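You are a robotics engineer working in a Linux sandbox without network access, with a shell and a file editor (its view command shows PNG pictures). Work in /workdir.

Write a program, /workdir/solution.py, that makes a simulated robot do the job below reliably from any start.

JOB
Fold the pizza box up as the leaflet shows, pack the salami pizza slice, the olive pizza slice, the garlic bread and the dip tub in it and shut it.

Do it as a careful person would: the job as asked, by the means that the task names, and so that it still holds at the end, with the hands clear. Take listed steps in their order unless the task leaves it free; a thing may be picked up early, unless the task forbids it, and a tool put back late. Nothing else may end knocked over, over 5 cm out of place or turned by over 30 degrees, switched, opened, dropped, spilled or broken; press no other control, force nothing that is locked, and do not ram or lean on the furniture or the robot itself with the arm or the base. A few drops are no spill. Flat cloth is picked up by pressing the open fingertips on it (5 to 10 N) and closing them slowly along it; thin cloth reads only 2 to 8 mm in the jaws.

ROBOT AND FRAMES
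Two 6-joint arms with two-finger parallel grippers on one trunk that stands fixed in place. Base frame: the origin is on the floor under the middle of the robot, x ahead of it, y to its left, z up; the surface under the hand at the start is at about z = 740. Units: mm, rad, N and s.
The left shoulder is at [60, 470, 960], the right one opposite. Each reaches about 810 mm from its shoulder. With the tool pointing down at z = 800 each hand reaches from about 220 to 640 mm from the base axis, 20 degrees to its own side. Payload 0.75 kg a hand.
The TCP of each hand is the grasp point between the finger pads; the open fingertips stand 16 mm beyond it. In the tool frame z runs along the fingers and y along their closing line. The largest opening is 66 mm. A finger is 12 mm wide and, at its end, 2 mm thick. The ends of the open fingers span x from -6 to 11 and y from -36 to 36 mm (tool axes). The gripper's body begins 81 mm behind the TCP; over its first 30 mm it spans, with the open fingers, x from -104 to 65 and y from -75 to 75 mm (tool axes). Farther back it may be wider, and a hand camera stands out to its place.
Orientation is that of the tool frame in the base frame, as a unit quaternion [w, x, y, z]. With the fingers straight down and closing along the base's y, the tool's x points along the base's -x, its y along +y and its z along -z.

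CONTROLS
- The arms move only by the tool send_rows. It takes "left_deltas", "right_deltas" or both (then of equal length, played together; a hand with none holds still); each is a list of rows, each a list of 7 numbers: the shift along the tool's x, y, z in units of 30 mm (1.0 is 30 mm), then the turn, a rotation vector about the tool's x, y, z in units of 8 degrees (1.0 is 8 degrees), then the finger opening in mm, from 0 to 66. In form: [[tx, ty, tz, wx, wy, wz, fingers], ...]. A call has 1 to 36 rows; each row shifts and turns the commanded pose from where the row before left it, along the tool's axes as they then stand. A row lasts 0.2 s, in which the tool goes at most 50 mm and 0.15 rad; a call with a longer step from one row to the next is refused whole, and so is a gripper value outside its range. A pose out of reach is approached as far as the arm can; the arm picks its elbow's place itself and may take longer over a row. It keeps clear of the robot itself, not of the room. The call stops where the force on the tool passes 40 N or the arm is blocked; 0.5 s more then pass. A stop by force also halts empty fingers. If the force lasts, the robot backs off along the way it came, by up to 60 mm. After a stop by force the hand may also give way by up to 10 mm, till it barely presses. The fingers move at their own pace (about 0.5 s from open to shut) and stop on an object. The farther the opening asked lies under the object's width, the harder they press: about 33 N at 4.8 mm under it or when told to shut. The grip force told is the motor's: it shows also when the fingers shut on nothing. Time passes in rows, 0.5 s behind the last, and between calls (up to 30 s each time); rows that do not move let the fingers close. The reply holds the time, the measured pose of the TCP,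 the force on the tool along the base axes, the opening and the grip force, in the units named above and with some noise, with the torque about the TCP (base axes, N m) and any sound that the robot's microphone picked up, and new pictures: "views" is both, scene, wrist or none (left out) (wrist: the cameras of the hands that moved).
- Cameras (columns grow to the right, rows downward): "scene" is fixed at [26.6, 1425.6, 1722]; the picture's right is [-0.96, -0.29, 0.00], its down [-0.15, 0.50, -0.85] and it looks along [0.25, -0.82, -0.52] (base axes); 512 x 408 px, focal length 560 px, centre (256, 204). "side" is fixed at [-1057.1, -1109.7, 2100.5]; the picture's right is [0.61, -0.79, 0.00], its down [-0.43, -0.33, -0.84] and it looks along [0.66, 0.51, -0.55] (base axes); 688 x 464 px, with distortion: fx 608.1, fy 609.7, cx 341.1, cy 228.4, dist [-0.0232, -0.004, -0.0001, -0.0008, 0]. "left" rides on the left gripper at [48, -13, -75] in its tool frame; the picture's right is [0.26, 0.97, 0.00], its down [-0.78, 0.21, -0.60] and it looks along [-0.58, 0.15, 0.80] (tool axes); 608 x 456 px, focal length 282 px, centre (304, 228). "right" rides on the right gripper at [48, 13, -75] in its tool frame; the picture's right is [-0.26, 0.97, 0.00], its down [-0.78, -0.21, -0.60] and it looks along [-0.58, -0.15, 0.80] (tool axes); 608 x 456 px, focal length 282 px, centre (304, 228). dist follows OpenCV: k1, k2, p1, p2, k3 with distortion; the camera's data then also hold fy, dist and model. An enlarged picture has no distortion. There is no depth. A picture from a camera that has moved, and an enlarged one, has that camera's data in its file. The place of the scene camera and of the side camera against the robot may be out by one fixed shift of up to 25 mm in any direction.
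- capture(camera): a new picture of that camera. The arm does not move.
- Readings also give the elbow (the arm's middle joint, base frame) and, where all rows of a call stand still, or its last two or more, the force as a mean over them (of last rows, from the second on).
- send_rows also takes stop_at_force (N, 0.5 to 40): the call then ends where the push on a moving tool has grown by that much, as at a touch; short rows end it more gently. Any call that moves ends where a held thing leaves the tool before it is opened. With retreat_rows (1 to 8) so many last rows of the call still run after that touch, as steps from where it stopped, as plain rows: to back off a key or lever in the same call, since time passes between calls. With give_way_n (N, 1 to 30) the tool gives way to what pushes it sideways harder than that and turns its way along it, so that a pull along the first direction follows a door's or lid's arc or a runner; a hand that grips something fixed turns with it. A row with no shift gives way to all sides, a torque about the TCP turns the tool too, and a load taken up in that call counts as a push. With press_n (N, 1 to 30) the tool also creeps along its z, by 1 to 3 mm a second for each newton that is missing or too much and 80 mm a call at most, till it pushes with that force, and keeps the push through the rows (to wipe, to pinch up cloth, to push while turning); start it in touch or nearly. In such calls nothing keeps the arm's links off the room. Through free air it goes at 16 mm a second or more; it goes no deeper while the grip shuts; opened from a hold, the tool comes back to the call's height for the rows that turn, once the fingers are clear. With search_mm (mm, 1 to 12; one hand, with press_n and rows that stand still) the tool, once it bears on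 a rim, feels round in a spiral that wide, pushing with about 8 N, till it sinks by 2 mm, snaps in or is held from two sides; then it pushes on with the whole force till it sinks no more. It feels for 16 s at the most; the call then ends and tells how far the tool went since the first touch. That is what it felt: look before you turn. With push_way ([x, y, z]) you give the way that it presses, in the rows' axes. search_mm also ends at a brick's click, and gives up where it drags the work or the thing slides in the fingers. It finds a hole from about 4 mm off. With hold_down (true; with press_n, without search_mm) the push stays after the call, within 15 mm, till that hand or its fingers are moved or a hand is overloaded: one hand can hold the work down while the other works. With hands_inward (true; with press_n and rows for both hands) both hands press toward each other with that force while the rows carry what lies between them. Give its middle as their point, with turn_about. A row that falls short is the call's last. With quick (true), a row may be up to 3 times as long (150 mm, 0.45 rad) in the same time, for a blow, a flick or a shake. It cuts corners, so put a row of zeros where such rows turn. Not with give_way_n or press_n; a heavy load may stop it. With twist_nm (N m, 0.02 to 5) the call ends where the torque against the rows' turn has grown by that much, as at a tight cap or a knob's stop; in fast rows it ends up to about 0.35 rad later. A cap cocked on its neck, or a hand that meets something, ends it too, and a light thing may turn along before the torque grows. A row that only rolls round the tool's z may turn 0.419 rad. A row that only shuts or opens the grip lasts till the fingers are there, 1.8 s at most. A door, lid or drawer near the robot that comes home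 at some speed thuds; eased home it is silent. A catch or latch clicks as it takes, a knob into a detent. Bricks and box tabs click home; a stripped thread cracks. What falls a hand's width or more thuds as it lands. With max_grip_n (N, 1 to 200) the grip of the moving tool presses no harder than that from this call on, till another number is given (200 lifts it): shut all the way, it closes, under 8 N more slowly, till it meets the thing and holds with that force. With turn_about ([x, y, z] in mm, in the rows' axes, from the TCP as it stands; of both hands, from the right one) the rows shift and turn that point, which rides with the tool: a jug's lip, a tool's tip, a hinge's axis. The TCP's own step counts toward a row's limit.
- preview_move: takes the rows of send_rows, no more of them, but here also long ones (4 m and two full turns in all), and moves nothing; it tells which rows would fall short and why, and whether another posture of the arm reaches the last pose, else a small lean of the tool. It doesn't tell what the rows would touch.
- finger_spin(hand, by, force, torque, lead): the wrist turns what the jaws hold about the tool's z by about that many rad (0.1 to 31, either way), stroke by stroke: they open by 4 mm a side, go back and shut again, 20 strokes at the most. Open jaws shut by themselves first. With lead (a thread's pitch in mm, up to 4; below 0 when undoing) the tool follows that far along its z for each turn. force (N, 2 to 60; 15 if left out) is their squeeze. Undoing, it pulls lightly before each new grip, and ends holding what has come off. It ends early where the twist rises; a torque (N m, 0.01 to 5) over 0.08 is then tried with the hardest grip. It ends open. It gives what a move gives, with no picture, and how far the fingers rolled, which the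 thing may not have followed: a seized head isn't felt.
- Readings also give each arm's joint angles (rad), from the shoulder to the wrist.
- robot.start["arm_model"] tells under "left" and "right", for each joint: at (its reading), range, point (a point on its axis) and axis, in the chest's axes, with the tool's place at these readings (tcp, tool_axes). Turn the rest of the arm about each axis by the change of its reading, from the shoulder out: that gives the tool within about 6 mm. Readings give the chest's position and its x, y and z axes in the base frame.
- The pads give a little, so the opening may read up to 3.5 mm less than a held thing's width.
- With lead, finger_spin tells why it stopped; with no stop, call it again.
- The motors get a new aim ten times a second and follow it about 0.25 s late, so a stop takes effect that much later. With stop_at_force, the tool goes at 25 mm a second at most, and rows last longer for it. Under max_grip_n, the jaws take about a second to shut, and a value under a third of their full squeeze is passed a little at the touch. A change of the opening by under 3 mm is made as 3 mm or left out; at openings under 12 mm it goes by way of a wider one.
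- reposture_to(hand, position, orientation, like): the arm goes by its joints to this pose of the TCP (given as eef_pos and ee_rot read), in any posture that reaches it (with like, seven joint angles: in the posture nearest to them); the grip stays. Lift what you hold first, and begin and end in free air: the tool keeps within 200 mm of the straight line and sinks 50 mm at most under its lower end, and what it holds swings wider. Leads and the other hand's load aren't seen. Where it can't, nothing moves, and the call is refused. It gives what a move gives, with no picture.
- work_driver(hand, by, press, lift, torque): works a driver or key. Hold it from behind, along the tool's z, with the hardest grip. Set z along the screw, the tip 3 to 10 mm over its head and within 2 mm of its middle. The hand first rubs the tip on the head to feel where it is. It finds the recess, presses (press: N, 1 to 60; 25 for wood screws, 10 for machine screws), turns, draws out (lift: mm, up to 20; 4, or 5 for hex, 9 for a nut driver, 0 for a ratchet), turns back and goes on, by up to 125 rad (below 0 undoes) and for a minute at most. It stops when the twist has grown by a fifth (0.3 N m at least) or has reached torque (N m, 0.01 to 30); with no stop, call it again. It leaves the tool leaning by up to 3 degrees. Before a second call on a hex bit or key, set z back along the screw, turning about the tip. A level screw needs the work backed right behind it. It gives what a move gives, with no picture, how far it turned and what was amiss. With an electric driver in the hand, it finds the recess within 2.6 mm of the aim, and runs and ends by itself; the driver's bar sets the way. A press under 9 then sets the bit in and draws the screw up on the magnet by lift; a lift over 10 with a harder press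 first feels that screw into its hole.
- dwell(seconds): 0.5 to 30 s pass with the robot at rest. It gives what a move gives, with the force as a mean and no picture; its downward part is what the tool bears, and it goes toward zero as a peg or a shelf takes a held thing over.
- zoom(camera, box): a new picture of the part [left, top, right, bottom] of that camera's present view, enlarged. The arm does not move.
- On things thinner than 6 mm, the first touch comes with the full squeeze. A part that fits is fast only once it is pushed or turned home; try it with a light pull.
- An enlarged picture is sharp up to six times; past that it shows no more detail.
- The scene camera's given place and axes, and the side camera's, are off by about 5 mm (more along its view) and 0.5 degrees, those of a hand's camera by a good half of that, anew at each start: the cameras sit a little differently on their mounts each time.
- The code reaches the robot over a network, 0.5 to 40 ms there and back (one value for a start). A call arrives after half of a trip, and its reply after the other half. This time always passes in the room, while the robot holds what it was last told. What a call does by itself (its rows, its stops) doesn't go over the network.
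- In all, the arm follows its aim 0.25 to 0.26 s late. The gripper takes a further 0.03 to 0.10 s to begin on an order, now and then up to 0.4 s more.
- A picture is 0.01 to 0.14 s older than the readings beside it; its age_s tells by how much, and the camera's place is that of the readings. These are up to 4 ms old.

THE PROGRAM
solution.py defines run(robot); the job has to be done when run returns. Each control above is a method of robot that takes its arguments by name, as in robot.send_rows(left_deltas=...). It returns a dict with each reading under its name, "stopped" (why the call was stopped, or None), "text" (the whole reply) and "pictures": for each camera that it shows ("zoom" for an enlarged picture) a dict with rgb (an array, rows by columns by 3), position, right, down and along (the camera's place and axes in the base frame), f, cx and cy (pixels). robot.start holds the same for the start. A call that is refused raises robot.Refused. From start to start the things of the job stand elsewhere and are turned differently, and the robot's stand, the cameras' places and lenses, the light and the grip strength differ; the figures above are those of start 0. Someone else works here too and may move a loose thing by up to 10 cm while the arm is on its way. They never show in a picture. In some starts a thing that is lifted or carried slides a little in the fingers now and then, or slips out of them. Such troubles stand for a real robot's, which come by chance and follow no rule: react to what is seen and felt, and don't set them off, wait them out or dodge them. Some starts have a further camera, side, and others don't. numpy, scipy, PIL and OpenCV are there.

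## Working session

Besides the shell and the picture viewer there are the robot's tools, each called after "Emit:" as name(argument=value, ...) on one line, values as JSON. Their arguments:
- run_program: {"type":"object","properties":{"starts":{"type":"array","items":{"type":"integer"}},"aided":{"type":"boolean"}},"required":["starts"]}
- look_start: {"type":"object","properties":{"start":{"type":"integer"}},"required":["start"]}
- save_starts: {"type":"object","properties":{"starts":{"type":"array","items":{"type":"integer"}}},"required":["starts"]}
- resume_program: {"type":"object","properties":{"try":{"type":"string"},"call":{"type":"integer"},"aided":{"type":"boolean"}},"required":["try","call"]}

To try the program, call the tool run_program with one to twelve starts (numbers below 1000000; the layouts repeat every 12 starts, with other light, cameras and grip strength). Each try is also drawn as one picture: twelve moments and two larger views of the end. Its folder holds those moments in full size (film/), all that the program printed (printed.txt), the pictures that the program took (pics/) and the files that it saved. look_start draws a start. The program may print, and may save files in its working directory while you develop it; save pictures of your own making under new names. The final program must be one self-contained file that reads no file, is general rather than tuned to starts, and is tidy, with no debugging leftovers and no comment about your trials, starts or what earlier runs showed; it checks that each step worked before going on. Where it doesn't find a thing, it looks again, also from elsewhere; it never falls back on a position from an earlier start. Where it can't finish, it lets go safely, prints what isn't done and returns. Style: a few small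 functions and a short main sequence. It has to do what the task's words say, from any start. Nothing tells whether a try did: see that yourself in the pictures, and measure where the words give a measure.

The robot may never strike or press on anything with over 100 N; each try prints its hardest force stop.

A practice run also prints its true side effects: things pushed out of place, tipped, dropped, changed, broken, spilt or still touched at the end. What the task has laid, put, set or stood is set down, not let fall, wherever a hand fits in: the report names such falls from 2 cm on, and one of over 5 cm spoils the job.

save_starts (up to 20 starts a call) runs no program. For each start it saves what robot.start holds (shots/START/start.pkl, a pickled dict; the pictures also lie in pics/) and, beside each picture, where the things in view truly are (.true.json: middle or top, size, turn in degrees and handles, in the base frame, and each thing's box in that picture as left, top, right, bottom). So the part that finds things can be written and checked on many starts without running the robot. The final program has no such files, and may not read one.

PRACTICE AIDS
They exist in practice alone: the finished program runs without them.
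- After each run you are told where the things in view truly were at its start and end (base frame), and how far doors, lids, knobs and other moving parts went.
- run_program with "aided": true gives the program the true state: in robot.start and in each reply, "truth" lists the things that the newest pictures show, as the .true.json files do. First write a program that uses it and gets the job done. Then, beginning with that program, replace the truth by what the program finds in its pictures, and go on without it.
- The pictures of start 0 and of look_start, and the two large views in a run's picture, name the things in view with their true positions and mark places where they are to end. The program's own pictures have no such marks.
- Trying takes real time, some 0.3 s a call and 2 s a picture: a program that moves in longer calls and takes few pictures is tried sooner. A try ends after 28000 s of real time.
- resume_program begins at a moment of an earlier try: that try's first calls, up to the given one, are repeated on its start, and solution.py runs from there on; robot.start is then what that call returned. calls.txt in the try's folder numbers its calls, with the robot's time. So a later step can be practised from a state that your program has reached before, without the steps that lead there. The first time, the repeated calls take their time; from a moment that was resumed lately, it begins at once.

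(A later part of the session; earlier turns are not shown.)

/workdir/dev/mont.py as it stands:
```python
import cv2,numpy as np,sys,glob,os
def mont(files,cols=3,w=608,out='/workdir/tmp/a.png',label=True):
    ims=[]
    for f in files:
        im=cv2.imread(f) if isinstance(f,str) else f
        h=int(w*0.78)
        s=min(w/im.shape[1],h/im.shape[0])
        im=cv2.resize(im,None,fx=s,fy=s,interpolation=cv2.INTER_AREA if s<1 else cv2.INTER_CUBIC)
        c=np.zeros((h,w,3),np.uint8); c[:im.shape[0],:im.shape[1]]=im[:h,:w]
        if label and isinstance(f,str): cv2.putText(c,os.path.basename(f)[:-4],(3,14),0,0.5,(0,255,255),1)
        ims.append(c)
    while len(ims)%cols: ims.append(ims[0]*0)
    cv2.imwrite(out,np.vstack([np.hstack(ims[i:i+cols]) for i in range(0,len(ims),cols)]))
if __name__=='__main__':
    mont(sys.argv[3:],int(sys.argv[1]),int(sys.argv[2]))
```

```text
start 115: the program ran to its end; ended at 2334 s after 1442 calls; force stops 5, the hardest at 40 N; side effects: none; picture: runs/115_start115/film.png
truly, at the start (base frame, mm): pizza box middle [350.0, -73.0, 741.0], turned 171.0 degrees; salami pizza slice middle [418.0, 274.0, 762.0], turned -13.0 degrees; pizza box inside top [350.0, -74.0, 743.0], turned 171.0 degrees; olive pizza slice middle [513.0, 265.0, 762.0], turned 162.0 degrees; garlic bread middle [598.0, 231.0, 761.0], turned -100.0 degrees; dip tub middle [673.0, 209.0, 763.0], turned -106.0 degrees; pizza box right side middle [231.0, -54.0, 741.0], turned to 0.0 degrees (shut 90.0, open 0.0); pizza box right front ear middle [250.0, 72.0, 741.0], turned to -0.0 degrees (shut 90.0, open 0.0); pizza box front wall middle [369.0, 52.0, 741.0], turned to -0.0 degrees (shut 90.0, open 0.0); pizza box right back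 ear middle [212.0, -178.0, 741.0], turned to 0.0 degrees (shut 90.0, open 0.0); pizza box back wall middle [331.0, -197.0, 741.0], turned to -0.0 degrees (shut 90.0, open 0.0); pizza box wall top middle [373.0, 79.0, 741.0], turned to -0.0 degrees (shut 90.0, open 0.0); pizza box inner wall middle [377.0, 105.0, 741.0], turned to 0.0 degrees (shut 90.0, open 0.0); pizza box left side middle [469.0, -91.0, 741.0], turned to 0.0 degrees (shut 90.0, open 0.0); pizza board middle [538.0, 249.0, 746.0], turned -106.0 degrees; pizza box left front ear middle [488.0, 35.0, 741.0], turned to -0.0 degrees (shut 90.0, open 0.0)
truly, at the end (base frame, mm): pizza box middle [350.0, 40.0, 741.0], turned 180.0 degrees; salami pizza slice middle [302.0, 87.0, 753.0], turned -133.0 degrees; pizza box inside top [350.0, 38.0, 743.0], turned 180.0 degrees; olive pizza slice middle [386.0, 86.0, 753.0], turned -134.0 degrees; garlic bread middle [310.0, -3.0, 752.0], turned 42.0 degrees; dip tub middle [392.0, -6.0, 754.0], turned 170.0 degrees; pizza box wall top middle [350.0, 138.0, 790.0], turned to 80.8 degrees (shut 90.0, open 0.0); pizza box front wall middle [350.0, 141.0, 766.0], turned to 89.5 degrees (shut 90.0, open 0.0); pizza board middle [532.0, 255.0, 746.0], turned -106.0 degrees; pizza box left front ear middle [418.0, 138.0, 766.0], turned to 89.6 degrees (shut 90.0, open 0.0); pizza box inner wall middle [350.0, 134.0, 767.0], turned to 98.2 degrees (shut 90.0, open 0.0); pizza box lid flap middle [350.0, 127.0, 763.0], turned to 99.9 degrees (shut 90.0, open 0.0); pizza box right front ear middle [283.0, 138.0, 766.0], turned to 89.6 degrees (shut 90.0, open 0.0); pizza box lid middle [350.0, 35.0, 786.0], turned to 92.1 degrees (shut 90.0, open 0.0); pizza box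 left side middle [447.0, 40.0, 766.0], turned to 89.4 degrees (shut 90.0, open 0.0); pizza box left lid wing middle [443.0, 37.0, 767.0], turned to 87.8 degrees (shut 90.0, open 0.0)
truly, parts that move: pizza box right side turns from 90 (shut) to 0 (open) degrees: 0 at the start, 0 to 145.8 on the way, 89.5 at the end; pizza box right front ear turns from 90 (shut) to 0 (open) degrees: -0 at the start, -22.5 to 148.8 on the way, 89.6 at the end; pizza box front wall turns from 90 (shut) to 0 (open) degrees: -0 at the start, -3.2 to 90.5 on the way, 89.5 at the end; pizza box right back ear turns from 90 (shut) to 0 (open) degrees: 0 at the start, -22.9 to 148.5 on the way, 89.6 at the end; pizza box back wall turns from 90 (shut) to 0 (open) degrees: -0 at the start, -2.5 to 90.5 on the way, 90 at the end; pizza box wall top turns from 90 (shut) to 0 (open) degrees: -0 at the start, -0.2 to 97.2 on the way, 80.8 at the end; pizza box inner wall turns from 90 (shut) to 0 (open) degrees: 0 at the start, -1 to 109.1 on the way, 98.2 at the end; pizza box left side turns from 90 (shut) to 0 (open) degrees: 0 at the start, 0 to 144.5 on the way, 89.4 at the end

start 116: the program ran to its end; ended at 2234 s after 1413 calls; force stops 2, the hardest at 40 N; side effects: none; picture: runs/115_start116/film.png
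truly, at the start (base frame, mm): pizza box middle [399.0, -27.0, 741.0], turned -175.0 degrees; salami pizza slice middle [669.0, 290.0, 762.0], turned -174.0 degrees; pizza box inside top [400.0, -28.0, 743.0], turned -175.0 degrees; olive pizza slice middle [577.0, 267.0, 762.0], turned 1.0 degrees; garlic bread middle [485.0, 272.0, 761.0], turned 99.0 degrees; dip tub middle [407.0, 268.0, 763.0], turned 93.0 degrees; pizza box right side middle [279.0, -37.0, 741.0], turned to 0.0 degrees (shut 90.0, open 0.0); pizza box back wall middle [410.0, -152.0, 741.0], turned to -0.0 degrees (shut 90.0, open 0.0); pizza box right back ear middle [290.0, -162.0, 741.0], turned to 0.0 degrees (shut 90.0, open 0.0); pizza box front wall middle [388.0, 99.0, 741.0], turned to -0.0 degrees (shut 90.0, open 0.0); pizza box right front ear middle [268.0, 90.0, 741.0], turned to -0.0 degrees (shut 90.0, open 0.0); pizza box wall top middle [386.0, 126.0, 741.0], turned to 0.0 degrees (shut 90.0, open 0.0); pizza box left side middle [520.0, -16.0, 741.0], turned to 0.0 degrees (shut 90.0, open 0.0); pizza board middle [547.0, 275.0, 746.0], turned 93.0 degrees; pizza box inner wall middle [384.0, 153.0, 741.0], turned to 0.0 degrees (shut 90.0, open 0.0); pizza box left back ear middle [530.0, -141.0, 741.0], turned to 0.0 degrees (shut 90.0, open 0.0)
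truly, at the end (base frame, mm): pizza box middle [342.0, 42.0, 741.0], turned 180.0 degrees; salami pizza slice middle [394.0, 92.0, 753.0], turned 136.0 degrees; pizza box inside top [342.0, 40.0, 743.0], turned 180.0 degrees; olive pizza slice middle [293.0, 88.0, 753.0], turned -133.0 degrees; garlic bread middle [303.0, -6.0, 752.0], turned -138.0 degrees; dip tub middle [380.0, -4.0, 754.0], turned 180.0 degrees; pizza box wall top middle [343.0, 140.0, 790.0], turned to 80.1 degrees (shut 90.0, open 0.0); pizza box front wall middle [343.0, 144.0, 766.0], turned to 89.5 degrees (shut 90.0, open 0.0); pizza box left front ear middle [410.0, 140.0, 766.0], turned to 89.6 degrees (shut 90.0, open 0.0); pizza box inner wall middle [343.0, 137.0, 767.0], turned to 98.9 degrees (shut 90.0, open 0.0); pizza board middle [547.0, 275.0, 746.0], turned 93.0 degrees; pizza box lid flap middle [343.0, 129.0, 763.0], turned to 101.0 degrees (shut 90.0, open 0.0); pizza box right front ear middle [275.0, 140.0, 766.0], turned to 89.6 degrees (shut 90.0, open 0.0); pizza box lid middle [342.0, 37.0, 786.0], turned to 91.8 degrees (shut 90.0, open 0.0); pizza box left side middle [439.0, 42.0, 766.0], turned to 89.4 degrees (shut 90.0, open 0.0); pizza box left lid wing middle [435.0, 40.0, 767.0], turned to 87.8 degrees (shut 90.0, open 0.0)
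truly, parts that move: pizza box right side turns from 90 (shut) to 0 (open) degrees: 0 at the start, 0 to 145.1 on the way, 89.4 at the end; pizza box back wall turns from 90 (shut) to 0 (open) degrees: -0 at the start, -2.5 to 90.5 on the way, 90.3 at the end; pizza box right back ear turns from 90 (shut) to 0 (open) degrees: 0 at the start, -20.9 to 149.2 on the way, 89.8 at the end; pizza box front wall turns from 90 (shut) to 0 (open) degrees: -0 at the start, -1.8 to 90.6 on the way, 89.5 at the end; pizza box right front ear turns from 90 (shut) to 0 (open) degrees: -0 at the start, -20.5 to 149.2 on the way, 89.6 at the end; pizza box wall top turns from 90 (shut) to 0 (open) degrees: 0 at the start, -0.2 to 98.2 on the way, 80.1 at the end; pizza box left side turns from 90 (shut) to 0 (open) degrees: 0 at the start, -0.1 to 144.1 on the way, 89.4 at the end; pizza box inner wall turns from 90 (shut) to 0 (open) degrees: 0 at the start, -1.2 to 109.8 on the way, 98.9 at the end

start 117: the program ran to its end; ended at 2197 s after 1419 calls; force stops 2, the hardest at 40 N; side effects: none; picture: runs/115_start117/film.png
truly, at the start (base frame, mm): pizza box middle [313.0, -106.0, 741.0], turned 143.0 degrees; salami pizza slice middle [485.0, 385.0, 762.0], turned -142.0 degrees; pizza box inside top [312.0, -107.0, 743.0], turned 143.0 degrees; olive pizza slice middle [419.0, 316.0, 762.0], turned 33.0 degrees; garlic bread middle [339.0, 271.0, 761.0], turned 131.0 degrees; dip tub middle [275.0, 226.0, 763.0], turned 125.0 degrees; pizza board middle [390.0, 307.0, 746.0], turned 125.0 degrees; pizza box right front ear middle [294.0, 69.0, 741.0], turned to 0.0 degrees (shut 90.0, open 0.0); pizza box right side middle [217.0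, -33.0, 741.0], turned to 0.0 degrees (shut 90.0, open 0.0); pizza box front wall middle [389.0, -5.0, 741.0], turned to -0.0 degrees (shut 90.0, open 0.0); pizza box wall top middle [406.0, 17.0, 741.0], turned to -0.0 degrees (shut 90.0, open 0.0); pizza box inner wall middle [422.0, 38.0, 741.0], turned to -0.0 degrees (shut 90.0, open 0.0); pizza box right back ear middle [142.0, -133.0, 741.0], turned to 0.0 degrees (shut 90.0, open 0.0); pizza box back wall middle [238.0, -206.0, 741.0], turned to -0.0 degrees (shut 90.0, open 0.0); pizza box left front ear middle [486.0, -76.0, 741.0], turned to -0.0 degrees (shut 90.0, open 0.0); pizza box left side middle [410.0, -178.0, 741.0], turned to 0.0 degrees (shut 90.0, open 0.0)
truly, at the end (base frame, mm): pizza box middle [342.0, 39.0, 741.0], turned 179.0 degrees; salami pizza slice middle [296.0, 92.0, 753.0], turned -140.0 degrees; pizza box inside top [342.0, 38.0, 743.0], turned 179.0 degrees; olive pizza slice middle [376.0, 89.0, 753.0], turned -136.0 degrees; garlic bread middle [303.0, -1.0, 752.0], turned -135.0 degrees; dip tub middle [381.0, -5.0, 754.0], turned -121.0 degrees; pizza board middle [390.0, 307.0, 746.0], turned 125.0 degrees; pizza box wall top middle [344.0, 138.0, 790.0], turned to 80.9 degrees (shut 90.0, open 0.0); pizza box front wall middle [344.0, 141.0, 766.0], turned to 89.5 degrees (shut 90.0, open 0.0); pizza box left front ear middle [412.0, 136.0, 766.0], turned to 89.6 degrees (shut 90.0, open 0.0); pizza box inner wall middle [344.0, 134.0, 767.0], turned to 98.2 degrees (shut 90.0, open 0.0); pizza box lid flap middle [344.0, 127.0, 763.0], turned to 99.8 degrees (shut 90.0, open 0.0); pizza box right front ear middle [277.0, 139.0, 766.0], turned to 89.6 degrees (shut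 90.0, open 0.0); pizza box lid middle [342.0, 35.0, 786.0], turned to 92.0 degrees (shut 90.0, open 0.0); pizza box left side middle [439.0, 37.0, 766.0], turned to 89.4 degrees (shut 90.0, open 0.0); pizza box left lid wing middle [434.0, 35.0, 767.0], turned to 87.8 degrees (shut 90.0, open 0.0)
truly, parts that move: pizza box right front ear turns from 90 (shut) to 0 (open) degrees: 0 at the start, -20.1 to 148.6 on the way, 89.6 at the end; pizza box right side turns from 90 (shut) to 0 (open) degrees: 0 at the start, 0 to 144.9 on the way, 89.4 at the end; pizza box front wall turns from 90 (shut) to 0 (open) degrees: -0 at the start, -2.4 to 90.7 on the way, 89.5 at the end; pizza box wall top turns from 90 (shut) to 0 (open) degrees: -0 at the start, -0.1 to 96.9 on the way, 80.9 at the end; pizza box inner wall turns from 90 (shut) to 0 (open) degrees: -0 at the start, -0.1 to 109.9 on the way, 98.2 at the end; pizza box right back ear turns from 90 (shut) to 0 (open) degrees: 0 at the start, -20.5 to 149.5 on the way, 89.7 at the end; pizza box back wall turns from 90 (shut) to 0 (open) degrees: -0 at the start, -2.5 to 90.1 on the way, 90.1 at the end; pizza box left front ear turns from 90 (shut) to 0 (open) degrees: -0 at the start, -17.9 to 147.2 on the way, 89.6 at the end

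start 118: the program ran to its end; ended at 2318 s after 1513 calls; force stops 1, the hardest at 40 N; side effects: none; picture: runs/115_start118/film.png
truly, at the start (base frame, mm): pizza box middle [358.0, -57.0, 741.0], turned -162.0 degrees; salami pizza slice middle [601.0, 338.0, 762.0], turned -172.0 degrees; pizza box inside top [358.0, -59.0, 743.0], turned -162.0 degrees; olive pizza slice middle [509.0, 312.0, 762.0], turned 3.0 degrees; garlic bread middle [417.0, 313.0, 761.0], turned 101.0 degrees; dip tub middle [339.0, 307.0, 763.0], turned 95.0 degrees; pizza box front wall middle [318.0, 62.0, 741.0], turned to -0.0 degrees (shut 90.0, open 0.0); pizza box wall top middle [309.0, 88.0, 741.0], turned to 0.0 degrees (shut 90.0, open 0.0); pizza box left side middle [472.0, -19.0, 741.0], turned to 0.0 degrees (shut 90.0, open 0.0); pizza box inner wall middle [301.0, 113.0, 741.0], turned to 0.0 degrees (shut 90.0, open 0.0); pizza box left front ear middle [432.0, 102.0, 741.0], turned to -0.0 degrees (shut 90.0, open 0.0); pizza box right side middle [243.0, -96.0, 741.0], turned to 0.0 degrees (shut 90.0, open 0.0); pizza box right front ear middle [203.0, 25.0, 741.0], turned to -0.0 degrees (shut 90.0, open 0.0); pizza box back wall middle [398.0, -177.0, 741.0], turned to -0.0 degrees (shut 90.0, open 0.0); pizza board middle [479.0, 319.0, 746.0], turned 95.0 degrees; pizza box left back ear middle [512.0, -138.0, 741.0], turned to 0.0 degrees (shut 90.0, open 0.0)
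truly, at the end (base frame, mm): pizza box middle [327.0, 42.0, 741.0], turned 179.0 degrees; salami pizza slice middle [272.0, 90.0, 753.0], turned -135.0 degrees; pizza box inside top [327.0, 40.0, 743.0], turned 179.0 degrees; olive pizza slice middle [356.0, 90.0, 753.0], turned -135.0 degrees; garlic bread middle [292.0, 2.0, 752.0], turned -132.0 degrees; dip tub middle [367.0, 1.0, 754.0], turned -179.0 degrees; pizza board middle [478.0, 319.0, 746.0], turned 95.0 degrees; pizza box wall top middle [329.0, 141.0, 790.0], turned to 81.4 degrees (shut 90.0, open 0.0); pizza box left front ear middle [396.0, 139.0, 766.0], turned to 89.6 degrees (shut 90.0, open 0.0); pizza box front wall middle [329.0, 144.0, 766.0], turned to 89.5 degrees (shut 90.0, open 0.0); pizza box inner wall middle [329.0, 137.0, 767.0], turned to 97.6 degrees (shut 90.0, open 0.0); pizza box lid flap middle [329.0, 129.0, 763.0], turned to 100.0 degrees (shut 90.0, open 0.0); pizza box right front ear middle [261.0, 141.0, 766.0], turned to 89.6 degrees (shut 90.0, open 0.0); pizza box lid middle [327.0, 37.0, 786.0], turned to 91.8 degrees (shut 90.0, open 0.0); pizza box left side middle [424.0, 41.0, 766.0], turned to 89.4 degrees (shut 90.0, open 0.0); pizza box left lid wing middle [420.0, 39.0, 767.0], turned to 87.8 degrees (shut 90.0, open 0.0)
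truly, parts that move: pizza box front wall turns from 90 (shut) to 0 (open) degrees: -0 at the start, -1.7 to 90.7 on the way, 89.5 at the end; pizza box wall top turns from 90 (shut) to 0 (open) degrees: 0 at the start, -0.1 to 97.1 on the way, 81.4 at the end; pizza box left side turns from 90 (shut) to 0 (open) degrees: 0 at the start, 0 to 144.4 on the way, 89.4 at the end; pizza box inner wall turns from 90 (shut) to 0 (open) degrees: 0 at the start, -0.7 to 106.9 on the way, 97.6 at the end; pizza box left front ear turns from 90 (shut) to 0 (open) degrees: -0 at the start, -18.7 to 146.9 on the way, 89.6 at the end; pizza box right side turns from 90 (shut) to 0 (open) degrees: 0 at the start, 0 to 145.2 on the way, 89.4 at the end; pizza box right front ear turns from 90 (shut) to 0 (open) degrees: -0 at the start, -20.8 to 148.8 on the way, 89.6 at the end; pizza box back wall turns from 90 (shut) to 0 (open) degrees: -0 at the start, -2.5 to 90.5 on the way, 90.3 at the end

start 119: the program ran to its end; ended at 2215 s after 1405 calls; force stops 3, the hardest at 42 N; side effects: none; picture: runs/115_start119/film.png
truly, at the start (base frame, mm): pizza box middle [463.0, -104.0, 741.0], turned 176.0 degrees; salami pizza slice middle [687.0, 292.0, 762.0], turned -165.0 degrees; pizza box inside top [463.0, -106.0, 743.0], turned 176.0 degrees; olive pizza slice middle [599.0, 254.0, 762.0], turned 10.0 degrees; garlic bread middle [508.0, 243.0, 761.0], turned 108.0 degrees; dip tub middle [431.0, 227.0, 763.0], turned 102.0 degrees; pizza box right side middle [342.0, -97.0, 741.0], turned to 0.0 degrees (shut 90.0, open 0.0); pizza box right front ear middle [350.0, 30.0, 741.0], turned to -0.0 degrees (shut 90.0, open 0.0); pizza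 box right back ear middle [335.0, -222.0, 741.0], turned to 0.0 degrees (shut 90.0, open 0.0); pizza box front wall middle [470.0, 21.0, 741.0], turned to -0.0 degrees (shut 90.0, open 0.0); pizza box back wall middle [455.0, -230.0, 741.0], turned to -0.0 degrees (shut 90.0, open 0.0); pizza box wall top middle [472.0, 49.0, 741.0], turned to 0.0 degrees (shut 90.0, open 0.0); pizza box inner wall middle [474.0, 75.0, 741.0], turned to 0.0 degrees (shut 90.0, open 0.0); pizza box left side middle [583.0, -112.0, 741.0], turned to 0.0 degrees (shut 90.0, open 0.0); pizza box right lid wing middle [336.0, -346.0, 741.0], turned to 0.0 degrees (shut 90.0, open 0.0); pizza box left front ear middle [591.0, 16.0, 741.0], turned to -0.0 degrees (shut 90.0, open 0.0)
truly, at the end (base frame, mm): pizza box middle [358.0, 30.0, 741.0], turned 179.0 degrees; salami pizza slice middle [308.0, 79.0, 753.0], turned -134.0 degrees; pizza box inside top [358.0, 29.0, 743.0], turned 179.0 degrees; olive pizza slice middle [392.0, 78.0, 753.0], turned -135.0 degrees; garlic bread middle [318.0, -10.0, 752.0], turned -138.0 degrees; dip tub middle [396.0, -13.0, 754.0], turned 162.0 degrees; pizza box wall top middle [360.0, 129.0, 790.0], turned to 80.7 degrees (shut 90.0, open 0.0); pizza box front wall middle [360.0, 132.0, 766.0], turned to 89.5 degrees (shut 90.0, open 0.0); pizza box inner wall middle [360.0, 125.0, 767.0], turned to 98.3 degrees (shut 90.0, open 0.0); pizza box left front ear middle [427.0, 128.0, 766.0], turned to 89.6 degrees (shut 90.0, open 0.0); pizza box lid flap middle [359.0, 119.0, 763.0], turned to 97.1 degrees (shut 90.0, open 0.0); pizza box right front ear middle [292.0, 130.0, 766.0], turned to 89.6 degrees (shut 90.0, open 0.0); pizza board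 middle [566.0, 258.0, 746.0], turned 102.0 degrees; pizza box lid middle [358.0, 26.0, 786.0], turned to 91.8 degrees (shut 90.0, open 0.0); pizza box left side middle [455.0, 29.0, 766.0], turned to 89.4 degrees (shut 90.0, open 0.0); pizza box left lid wing middle [451.0, 27.0, 767.0], turned to 87.8 degrees (shut 90.0, open 0.0)
truly, parts that move: pizza box right side turns from 90 (shut) to 0 (open) degrees: 0 at the start, 0 to 144.4 on the way, 89.4 at the end; pizza box right front ear turns from 90 (shut) to 0 (open) degrees: -0 at the start, -18.4 to 148.9 on the way, 89.6 at the end; pizza box right back ear turns from 90 (shut) to 0 (open) degrees: 0 at the start, -18.8 to 148.5 on the way, 89.7 at the end; pizza box front wall turns from 90 (shut) to 0 (open) degrees: -0 at the start, -1.5 to 90.5 on the way, 89.5 at the end; pizza box back wall turns from 90 (shut) to 0 (open) degrees: -0 at the start, -2.5 to 90.5 on the way, 90.2 at the end; pizza box wall top turns from 90 (shut) to 0 (open) degrees: 0 at the start, -0.1 to 98 on the way, 80.7 at the end; pizza box inner wall turns from 90 (shut) to 0 (open) degrees: 0 at the start, -0.8 to 109.1 on the way, 98.3 at the end; pizza box left side turns from 90 (shut) to 0 (open) degrees: 0 at the start, 0 to 142.2 on the way, 89.4 at the end

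start 120: the program ran to its end; ended at 2234 s after 1462 calls; force stops 0; side effects: none; picture: runs/115_start120/film.png
truly, at the start (base frame, mm): pizza box middle [426.0, -43.0, 741.0], turned -160.0 degrees; salami pizza slice middle [577.0, 375.0, 762.0], turned -150.0 degrees; pizza box inside top [427.0, -45.0, 743.0], turned -160.0 degrees; olive pizza slice middle [501.0, 317.0, 762.0], turned 25.0 degrees; garlic bread middle [415.0, 284.0, 761.0], turned 123.0 degrees; dip tub middle [346.0, 249.0, 763.0], turned 117.0 degrees; pizza box right side middle [313.0, -85.0, 741.0], turned to 0.0 degrees (shut 90.0, open 0.0); pizza board middle [472.0, 312.0, 746.0], turned 117.0 degrees; pizza box right front ear middle [269.0, 35.0, 741.0], turned to -0.0 degrees (shut 90.0, open 0.0); pizza box front wall middle [383.0, 75.0, 741.0], turned to -0.0 degrees (shut 90.0, open 0.0); pizza box wall top middle [373.0, 100.0, 741.0], turned to 0.0 degrees (shut 90.0, open 0.0); pizza box right back ear middle [357.0, -203.0, 741.0], turned to 0.0 degrees (shut 90.0, open 0.0); pizza box inner wall middle [364.0, 126.0, 741.0], turned to 0.0 degrees (shut 90.0, open 0.0); pizza box back wall middle [470.0, -162.0, 741.0], turned to -0.0 degrees (shut 90.0, open 0.0); pizza box left side middle [540.0, -2.0, 741.0], turned to 0.0 degrees (shut 90.0, open 0.0); pizza box left front ear middle [495.0, 118.0, 741.0], turned to -0.0 degrees (shut 90.0, open 0.0)
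truly, at the end (base frame, mm): pizza box middle [332.0, 44.0, 741.0], turned -179.0 degrees; salami pizza slice middle [276.0, 90.0, 753.0], turned -134.0 degrees; pizza box inside top [333.0, 42.0, 743.0], turned -179.0 degrees; olive pizza slice middle [363.0, 94.0, 753.0], turned -134.0 degrees; garlic bread middle [294.0, -1.0, 752.0], turned -136.0 degrees; dip tub middle [375.0, 3.0, 754.0], turned -156.0 degrees; pizza board middle [472.0, 312.0, 746.0], turned 117.0 degrees; pizza box wall top middle [330.0, 142.0, 790.0], turned to 81.1 degrees (shut 90.0, open 0.0); pizza box front wall middle [330.0, 146.0, 766.0], turned to 89.5 degrees (shut 90.0, open 0.0); pizza box left front ear middle [398.0, 144.0, 766.0], turned to 89.6 degrees (shut 90.0, open 0.0); pizza box inner wall middle [331.0, 138.0, 767.0], turned to 97.9 degrees (shut 90.0, open 0.0); pizza box lid flap middle [331.0, 131.0, 763.0], turned to 101.1 degrees (shut 90.0, open 0.0); pizza box right front ear middle [263.0, 141.0, 766.0], turned to 89.6 degrees (shut 90.0, open 0.0); pizza box lid middle [333.0, 39.0, 786.0], turned to 91.9 degrees (shut 90.0, open 0.0); pizza box left side middle [429.0, 46.0, 766.0], turned to 89.4 degrees (shut 90.0, open 0.0); pizza box left lid wing middle [425.0, 43.0, 767.0], turned to 87.8 degrees (shut 90.0, open 0.0)
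truly, parts that move: pizza box right side turns from 90 (shut) to 0 (open) degrees: 0 at the start, 0 to 145.4 on the way, 89.4 at the end; pizza box right front ear turns from 90 (shut) to 0 (open) degrees: -0 at the start, -21.2 to 148.4 on the way, 89.6 at the end; pizza box front wall turns from 90 (shut) to 0 (open) degrees: -0 at the start, -1.7 to 90.5 on the way, 89.5 at the end; pizza box wall top turns from 90 (shut) to 0 (open) degrees: 0 at the start, -0.1 to 97.7 on the way, 81.1 at the end; pizza box right back ear turns from 90 (shut) to 0 (open) degrees: 0 at the start, -21.6 to 149.2 on the way, 89.8 at the end; pizza box inner wall turns from 90 (shut) to 0 (open) degrees: 0 at the start, 0 to 107.8 on the way, 97.9 at the end; pizza box back wall turns from 90 (shut) to 0 (open) degrees: -0 at the start, -2.6 to 90.5 on the way, 90.3 at the end; pizza box left side turns from 90 (shut) to 0 (open) degrees: 0 at the start, 0 to 144 on the way, 89.4 at the end

start 121: the program ran to its end; ended at 2188 s after 1452 calls; force stops 6, the hardest at 41 N; side effects: none; picture: runs/115_start121/film.png
truly, at the start (base frame, mm): pizza box middle [384.0, -146.0, 741.0], turned 176.0 degrees; salami pizza slice middle [345.0, 281.0, 762.0], turned -5.0 degrees; pizza box inside top [384.0, -147.0, 743.0], turned 176.0 degrees; olive pizza slice middle [440.0, 286.0, 762.0], turned 170.0 degrees; garlic bread middle [530.0, 265.0, 761.0], turned -92.0 degrees; dip tub middle [607.0, 254.0, 763.0], turned -98.0 degrees; pizza board middle [467.0, 273.0, 746.0], turned -98.0 degrees; pizza box right front ear middle [272.0, -11.0, 741.0], turned to -0.0 degrees (shut 90.0, open 0.0); pizza box right side middle [264.0, -138.0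, 741.0], turned to 0.0 degrees (shut 90.0, open 0.0); pizza box front wall middle [392.0, -20.0, 741.0], turned to -0.0 degrees (shut 90.0, open 0.0); pizza box wall top middle [394.0, 7.0, 741.0], turned to 0.0 degrees (shut 90.0, open 0.0); pizza box inner wall middle [396.0, 34.0, 741.0], turned to 0.0 degrees (shut 90.0, open 0.0); pizza box right back ear middle [256.0, -263.0, 741.0], turned to 0.0 degrees (shut 90.0, open 0.0); pizza box left front ear middle [513.0, -26.0, 741.0], turned to -0.0 degrees (shut 90.0, open 0.0); pizza box back wall middle [376.0, -271.0, 741.0], turned to -0.0 degrees (shut 90.0, open 0.0); pizza box left side middle [504.0, -154.0, 741.0], turned to 0.0 degrees (shut 90.0, open 0.0)
truly, at the end (base frame, mm): pizza box middle [357.0, 29.0, 741.0], turned 178.0 degrees; salami pizza slice middle [308.0, 78.0, 753.0], turned -136.0 degrees; pizza box inside top [357.0, 28.0, 743.0], turned 178.0 degrees; olive pizza slice middle [392.0, 76.0, 753.0], turned -136.0 degrees; garlic bread middle [314.0, -11.0, 752.0], turned 44.0 degrees; dip tub middle [394.0, -16.0, 754.0], turned -45.0 degrees; pizza board middle [467.0, 273.0, 746.0], turned -98.0 degrees; pizza box wall top middle [360.0, 128.0, 790.0], turned to 81.0 degrees (shut 90.0, open 0.0); pizza box front wall middle [360.0, 131.0, 766.0], turned to 89.5 degrees (shut 90.0, open 0.0); pizza box inner wall middle [359.0, 124.0, 767.0], turned to 98.0 degrees (shut 90.0, open 0.0); pizza box left front ear middle [427.0, 126.0, 766.0], turned to 89.6 degrees (shut 90.0, open 0.0); pizza box lid flap middle [359.0, 117.0, 763.0], turned to 99.1 degrees (shut 90.0, open 0.0); pizza box right front ear middle [292.0, 130.0, 766.0], turned to 89.6 degrees (shut 90.0, open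 0.0); pizza box lid middle [357.0, 25.0, 786.0], turned to 91.8 degrees (shut 90.0, open 0.0); pizza box left lid wing middle [449.0, 25.0, 767.0], turned to 87.8 degrees (shut 90.0, open 0.0); pizza box left side middle [454.0, 27.0, 766.0], turned to 89.4 degrees (shut 90.0, open 0.0)
truly, parts that move: pizza box right front ear turns from 90 (shut) to 0 (open) degrees: -0 at the start, -17.9 to 148.6 on the way, 89.6 at the end; pizza box right side turns from 90 (shut) to 0 (open) degrees: 0 at the start, 0 to 144.2 on the way, 89.4 at the end; pizza box front wall turns from 90 (shut) to 0 (open) degrees: -0 at the start, -1 to 90.6 on the way, 89.5 at the end; pizza box wall top turns from 90 (shut) to 0 (open) degrees: 0 at the start, -0.2 to 98.2 on the way, 81 at the end; pizza box inner wall turns from 90 (shut) to 0 (open) degrees: 0 at the start, -0.9 to 109.3 on the way, 98 at the end; pizza box right back ear turns from 90 (shut) to 0 (open) degrees: 0 at the start, -18.2 to 148 on the way, 89.7 at the end; pizza box left front ear turns from 90 (shut) to 0 (open) degrees: -0 at the start, -16 to 146.9 on the way, 89.6 at the end; pizza box back wall turns from 90 (shut) to 0 (open) degrees: -0 at the start, -2.5 to 90.2 on the way, 90.2 at the end

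start 122: the program ran to its end; ended at 2284 s after 1478 calls; force stops 3, the hardest at 40 N; side effects: none; picture: runs/115_start122/film.png
truly, at the start (base frame, mm): pizza box middle [397.0, -72.0, 741.0], turned 158.0 degrees; salami pizza slice middle [540.0, 340.0, 762.0], turned -154.0 degrees; pizza box inside top [396.0, -73.0, 743.0], turned 158.0 degrees; olive pizza slice middle [461.0, 286.0, 762.0], turned 21.0 degrees; garlic bread middle [373.0, 259.0, 761.0], turned 119.0 degrees; dip tub middle [301.0, 228.0, 763.0], turned 113.0 degrees; pizza box right side middle [285.0, -26.0, 741.0], turned to 0.0 degrees (shut 90.0, open 0.0); pizza box right back ear middle [238.0, -142.0, 741.0], turned to 0.0 degrees (shut 90.0, open 0.0); pizza box right front ear middle [334.0, 92.0, 741.0], turned to -0.0 degrees (shut 90.0, open 0.0); pizza box back wall middle [349.0, -188.0, 741.0], turned to -0.0 degrees (shut 90.0, open 0.0); pizza box front wall middle [445.0, 44.0, 741.0], turned to -0.0 degrees (shut 90.0, open 0.0); pizza box wall top middle [455.0, 70.0, 741.0], turned to 0.0 degrees (shut 90.0, open 0.0); pizza board middle [431.0, 283.0, 746.0], turned 113.0 degrees; pizza box inner wall middle [466.0, 95.0, 741.0], turned to 0.0 degrees (shut 90.0, open 0.0); pizza box left side middle [508.0, -118.0, 741.0], turned to 0.0 degrees (shut 90.0, open 0.0); pizza box right lid wing middle [199.0, -260.0, 741.0], turned to 0.0 degrees (shut 90.0, open 0.0)
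truly, at the end (base frame, mm): pizza box middle [354.0, 46.0, 741.0], turned -180.0 degrees; salami pizza slice middle [302.0, 95.0, 753.0], turned -135.0 degrees; pizza box inside top [354.0, 44.0, 743.0], turned -180.0 degrees; olive pizza slice middle [388.0, 97.0, 753.0], turned -135.0 degrees; garlic bread middle [312.0, 0.0, 752.0], turned -136.0 degrees; dip tub middle [394.0, 3.0, 754.0], turned -151.0 degrees; pizza board middle [431.0, 283.0, 746.0], turned 113.0 degrees; pizza box wall top middle [353.0, 144.0, 789.0], turned to 92.2 degrees (shut 90.0, open 0.0); pizza box front wall middle [353.0, 147.0, 766.0], turned to 89.4 degrees (shut 90.0, open 0.0); pizza box inner wall middle [353.0, 140.0, 766.0], turned to 87.0 degrees (shut 90.0, open 0.0); pizza box left front ear middle [420.0, 144.0, 766.0], turned to 89.6 degrees (shut 90.0, open 0.0); pizza box lid flap middle [353.0, 133.0, 763.0], turned to 99.3 degrees (shut 90.0, open 0.0); pizza box right front ear middle [286.0, 144.0, 766.0], turned to 89.6 degrees (shut 90.0, open 0.0); pizza box lid middle [354.0, 40.0, 786.0], turned to 92.3 degrees (shut 90.0, open 0.0); pizza box left side middle [450.0, 46.0, 766.0], turned to 89.5 degrees (shut 90.0, open 0.0); pizza box left lid wing middle [446.0, 43.0, 767.0], turned to 87.8 degrees (shut 90.0, open 0.0)
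truly, parts that move: pizza box right side turns from 90 (shut) to 0 (open) degrees: 0 at the start, 0 to 144.9 on the way, 89.5 at the end; pizza box right back ear turns from 90 (shut) to 0 (open) degrees: 0 at the start, -20.4 to 149.2 on the way, 89.6 at the end; pizza box right front ear turns from 90 (shut) to 0 (open) degrees: -0 at the start, -20 to 148.8 on the way, 89.6 at the end; pizza box back wall turns from 90 (shut) to 0 (open) degrees: -0 at the start, -2.5 to 89.7 on the way, 89.7 at the end; pizza box front wall turns from 90 (shut) to 0 (open) degrees: -0 at the start, -2.7 to 90.5 on the way, 89.4 at the end; pizza box wall top turns from 90 (shut) to 0 (open) degrees: 0 at the start, -0.2 to 97 on the way, 92.2 at the end; pizza box inner wall turns from 90 (shut) to 0 (open) degrees: 0 at the start, -0.9 to 109.5 on the way, 87 at the end; pizza box left side turns from 90 (shut) to 0 (open) degrees: 0 at the start, 0 to 145.4 on the way, 89.5 at the end

start 123: the program ran to its end; ended at 1851 s after 1131 calls; force stops 1, the hardest at 40 N; side effects: none; picture: runs/115_start123/film.png
truly, at the start (base frame, mm): pizza box middle [381.0, -133.0, 741.0], turned 175.0 degrees; salami pizza slice middle [364.0, 436.0, 762.0], turned -51.0 degrees; pizza box inside top [381.0, -135.0, 743.0], turned 175.0 degrees; olive pizza slice middle [434.0, 370.0, 762.0], turned 124.0 degrees; garlic bread middle [480.0, 291.0, 761.0], turned -138.0 degrees; dip tub middle [526.0, 228.0, 763.0], turned -144.0 degrees; pizza board middle [443.0, 342.0, 746.0], turned -144.0 degrees; pizza box right front ear middle [273.0, 5.0, 741.0], turned to -0.0 degrees (shut 90.0, open 0.0); pizza box right side middle [261.0, -122.0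, 741.0], turned to 0.0 degrees (shut 90.0, open 0.0); pizza box front wall middle [392.0, -8.0, 741.0], turned to -0.0 degrees (shut 90.0, open 0.0); pizza box wall top middle [395.0, 19.0, 741.0], turned to -0.0 degrees (shut 90.0, open 0.0); pizza box inner wall middle [397.0, 46.0, 741.0], turned to 0.0 degrees (shut 90.0, open 0.0); pizza box right back ear middle [249.0, -247.0, 741.0], turned to 0.0 degrees (shut 90.0, open 0.0); pizza box left front ear middle [513.0, -17.0, 741.0], turned to -0.0 degrees (shut 90.0, open 0.0); pizza box back wall middle [369.0, -258.0, 741.0], turned to -0.0 degrees (shut 90.0, open 0.0); pizza box left side middle [501.0, -144.0, 741.0], turned to 0.0 degrees (shut 90.0, open 0.0)
truly, at the end (base frame, mm): pizza box middle [340.0, 34.0, 741.0], turned 180.0 degrees; salami pizza slice middle [310.0, 83.0, 753.0], turned 135.0 degrees; pizza box inside top [340.0, 33.0, 743.0], turned 180.0 degrees; olive pizza slice middle [388.0, 82.0, 753.0], turned 133.0 degrees; garlic bread middle [301.0, -8.0, 752.0], turned -135.0 degrees; dip tub middle [381.0, -10.0, 754.0], turned -74.0 degrees; pizza board middle [443.0, 342.0, 746.0], turned -144.0 degrees; pizza box wall top middle [340.0, 133.0, 790.0], turned to 80.5 degrees (shut 90.0, open 0.0); pizza box front wall middle [340.0, 136.0, 766.0], turned to 89.5 degrees (shut 90.0, open 0.0); pizza box left front ear middle [408.0, 133.0, 766.0], turned to 89.6 degrees (shut 90.0, open 0.0); pizza box inner wall middle [340.0, 129.0, 767.0], turned to 98.5 degrees (shut 90.0, open 0.0); pizza box lid flap middle [340.0, 121.0, 763.0], turned to 101.1 degrees (shut 90.0, open 0.0); pizza box right front ear middle [272.0, 133.0, 766.0], turned to 89.6 degrees (shut 90.0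, open 0.0); pizza box lid middle [340.0, 30.0, 786.0], turned to 91.9 degrees (shut 90.0, open 0.0); pizza box left side middle [437.0, 34.0, 766.0], turned to 89.4 degrees (shut 90.0, open 0.0); pizza box left lid wing middle [433.0, 32.0, 767.0], turned to 87.8 degrees (shut 90.0, open 0.0)
truly, parts that move: pizza box right front ear turns from 90 (shut) to 0 (open) degrees: -0 at the start, -21.1 to 150 on the way, 89.6 at the end; pizza box right side turns from 90 (shut) to 0 (open) degrees: 0 at the start, 0 to 145.3 on the way, 89.4 at the end; pizza box front wall turns from 90 (shut) to 0 (open) degrees: -0 at the start, -1.5 to 90.6 on the way, 89.5 at the end; pizza box wall top turns from 90 (shut) to 0 (open) degrees: -0 at the start, -0.2 to 98.4 on the way, 80.5 at the end; pizza box inner wall turns from 90 (shut) to 0 (open) degrees: 0 at the start, -0.9 to 108.9 on the way, 98.5 at the end; pizza box right back ear turns from 90 (shut) to 0 (open) degrees: 0 at the start, -21.5 to 147.9 on the way, 89.7 at the end; pizza box left front ear turns from 90 (shut) to 0 (open) degrees: -0 at the start, -14 to 146.4 on the way, 89.6 at the end; pizza box back wall turns from 90 (shut) to 0 (open) degrees: -0 at the start, -2.5 to 90.5 on the way, 90.2 at the end
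```

```bash
cd /workdir; head -c 600 runs/115_start113/calls.txt; echo; grep -n -i "stop\|click" runs/115_start113/calls.txt | cut -c1-200 | head -20; tail -75 runs/115_start113/calls.txt | cut -c1-150; ls runs/115_start113 runs/115_start113/pics | tail -30
```

```text
1 2.2 s send_rows
2 2.2 s capture
3 7.0 s send_rows
4 8.3 s send_rows
5 9.6 s send_rows
6 10.9 s send_rows
7 12.2 s send_rows
8 13.4 s send_rows
9 13.4 s capture
10 16.6 s send_rows
11 16.6 s capture
12 20.8 s send_rows
13 20.8 s capture
14 26.7 s send_rows
15 26.7 s capture
16 31.2 s send_rows
17 31.2 s capture
18 35.5 s send_rows
19 35.5 s capture
20 43.5 s send_rows
21 43.5 s capture
22 47.3 s send_rows
23 50.0 s send_rows
24 50.0 s capture
25 53.3 s send_rows
26 53.4 s capture
27 58.6 s send_rows
28 58.6 s capture
29 62.6 s send_rows
30 62.6 s capture
31 67.9 s send_rows
32 67.9 s capture

606 908.9 s send_rows
607 910.0 s send_rows
608 910.7 s send_rows
609 911.4 s send_rows
610 919.5 s send_rows
611 927.2 s send_rows
612 932.5 s send_rows
613 934.0 s send_rows
614 935.7 s send_rows
615 936.4 s send_rows
616 939.8 s send_rows
617 941.5 s send_rows
618 942.6 s send_rows
619 943.9 s send_rows
620 945.4 s send_rows
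621 946.9 s send_rows
622 948.5 s send_rows
623 950.0 s send_rows
624 951.5 s send_rows
625 952.4 s send_rows
626 954.6 s send_rows
627 955.8 s send_rows
628 957.1 s send_rows
629 958.6 s send_rows
630 960.1 s send_rows
631 961.7 s send_rows
632 963.2 s send_rows
633 964.8 s send_rows
634 965.7 s send_rows
635 967.4 s send_rows
636 968.5 s send_rows
637 969.8 s send_rows
638 971.3 s send_rows
639 972.9 s send_rows
640 974.4 s send_rows
641 975.9 s send_rows
642 977.4 s send_rows
643 978.4 s send_rows
644 980.1 s send_rows
645 981.2 s send_rows
646 982.6 s send_rows
647 984.1 s send_rows
648 985.7 s send_rows
649 987.2 s send_rows
650 988.7 s send_rows
651 990.3 s send_rows
652 991.2 s send_rows
653 993.1 s send_rows
654 994.6 s send_rows
655 995.5 s send_rows
656 999.1 s send_rows
657 999.1 s capture
658 1002.6 s send_rows
659 1002.7 s capture
660 1010.0 s send_rows
661 1010.0 s capture
662 1018.3 s send_rows
663 1018.3 s capture
664 1023.2 s send_rows
665 1026.5 s send_rows
666 1026.5 s capture
667 1030.0 s send_rows
668 1030.1 s capture
669 1034.5 s send_rows
670 1034.5 s capture
671 1040.2 s send_rows
672 1040.2 s capture
673 1044.1 s send_rows
674 1044.1 s capture
675 1052.5 s send_rows
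676 1052.6 s capture
677 1061.3 s send_rows
678 1061.3 s capture
679 1066.6 s send_rows
680 1067.5 s send_rows
644_right.json
644_right.png
646_right.json
646_right.png
654_right.json
654_right.png
659_left.json
659_left.png
712_left.json
712_left.png
715_left.json
715_left.png
717_left.json
717_left.png
719_left.json
719_left.png
722_right.json
722_right.png
724_right.json
724_right.png
726_right.json
726_right.png
728_right.json
728_right.png
730_right.json
730_right.png
732_right.json
732_right.png
735_right.json
735_right.png
```

View /workdir/runs/115_start113/film.png

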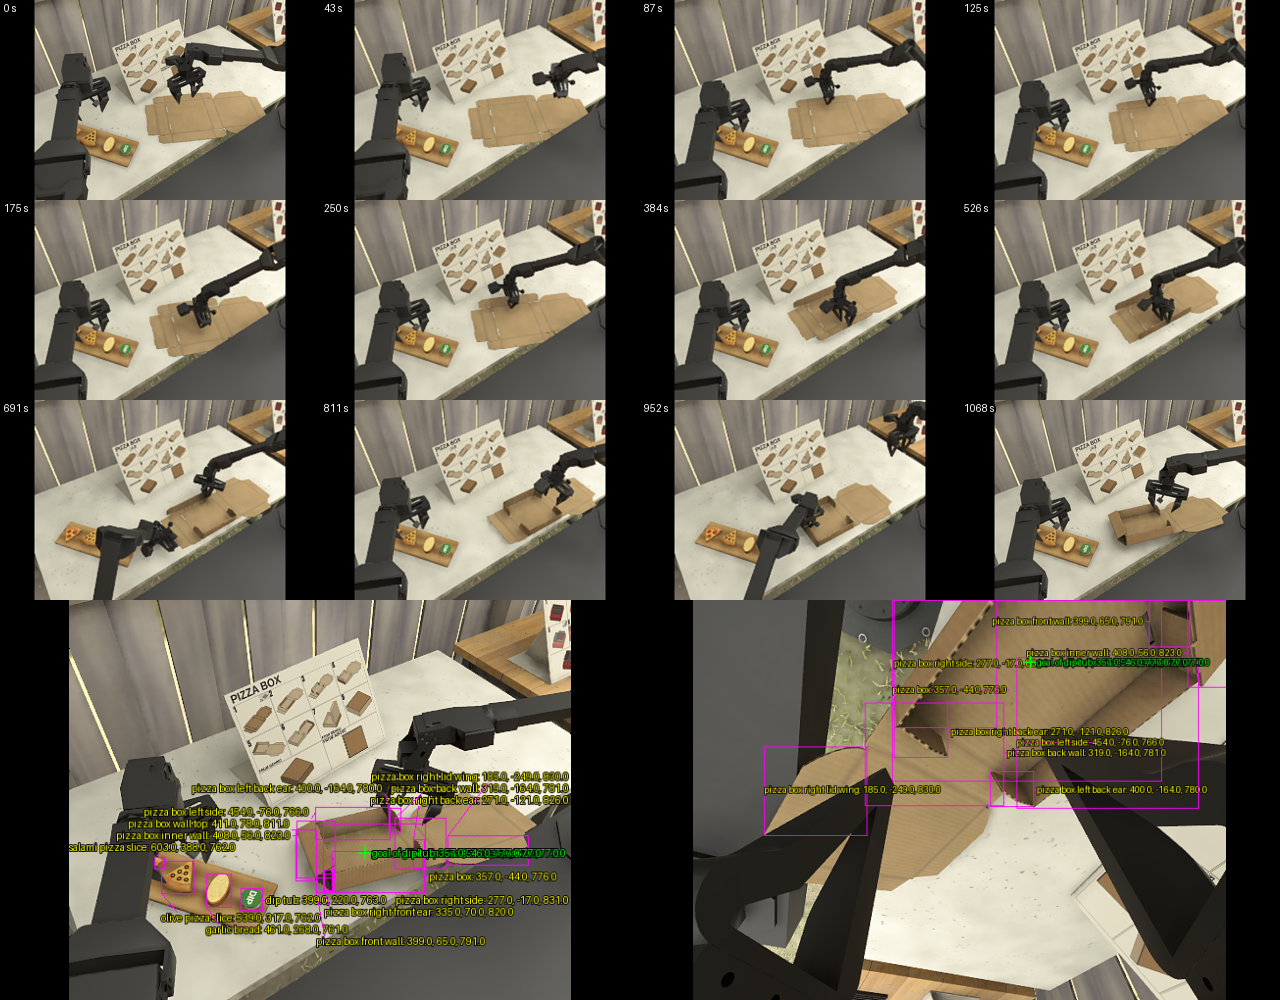

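```bash
cd /workdir && sed -n 480,612p runs/115_start113/calls.txt | awk '{printf "%s:%s%s ", $1, $2, ($4=="send_rows"?"":"("$4")")}'; echo; ls runs/115_start113/pics/*.png | tail -24 | xargs -n1 basename | tr '\n' ' '; python3 dev/mont.py 4 400 $(ls runs/115_start113/pics/*.png | tail -22 | head -16)
```

```text
480:723.8 481:724.5 482:728.3 483:729.4 484:729.4(capture) 485:732.1 486:733.0 487:734.1 488:735.2 489:736.1 490:737.1 491:738.0 492:738.9 493:739.8 494:740.7 495:741.6 496:742.5 497:743.5 498:744.4 499:745.3 500:746.2 501:747.1 502:748.0 503:748.9 504:749.8 505:750.7 506:756.6 507:758.8 508:760.9 509:764.4(dwell) 510:765.7 511:766.6 512:767.8 513:768.5 514:769.6 515:769.6(capture) 516:773.0 517:774.1 518:775.2 519:776.1 520:777.0 521:778.0 522:778.9 523:779.8 524:780.7 525:781.6 526:782.5 527:783.4 528:784.3 529:785.2 530:786.2 531:787.1 532:788.0 533:788.9 534:789.8 535:790.7 536:792.0 537:794.3 538:796.4 539:799.9(dwell) 540:801.2 541:802.1 542:803.2 543:804.0 544:805.3 545:805.3(capture) 546:811.4 547:811.4(capture) 548:813.9 549:814.8 550:815.7 551:817.6 552:818.7 553:820.0 554:823.8 555:823.8(capture) 556:825.9 557:827.0 558:827.7 559:828.5 560:829.6 561:830.5 562:831.4 563:832.3 564:833.2 565:839.1 566:841.2 567:843.4 568:846.9(dwell) 569:848.2 570:849.1 571:850.2 572:850.9 573:852.0 574:852.0(capture) 575:855.5 576:856.6 577:857.8 578:858.7 579:859.6 580:860.5 581:861.4 582:867.3 583:869.4 584:871.6 585:875.1(dwell) 586:876.4 587:877.3 588:878.4 589:879.1 590:880.5 591:880.5(capture) 592:886.4 593:886.4(capture) 594:888.6 595:889.5 596:890.9 597:893.5 598:894.6 599:895.9 600:900.5 601:900.5(capture) 602:902.9 603:904.4 604:906.7 605:906.8(capture) 606:908.9 607:910.0 608:910.7 609:911.4 610:919.5 611:927.2 612:932.5 
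505_left.png 509_right.png 520_right.png 534_right.png 566_right.png 596_right.png 599_right.png 607_right.png 626_right.png 644_right.png 646_right.png 654_right.png 659_left.png 712_left.png 715_left.png 717_left.png 719_left.png 722_right.png 724_right.png 726_right.png 728_right.png 730_right.png 732_right.png 735_right.png 
```

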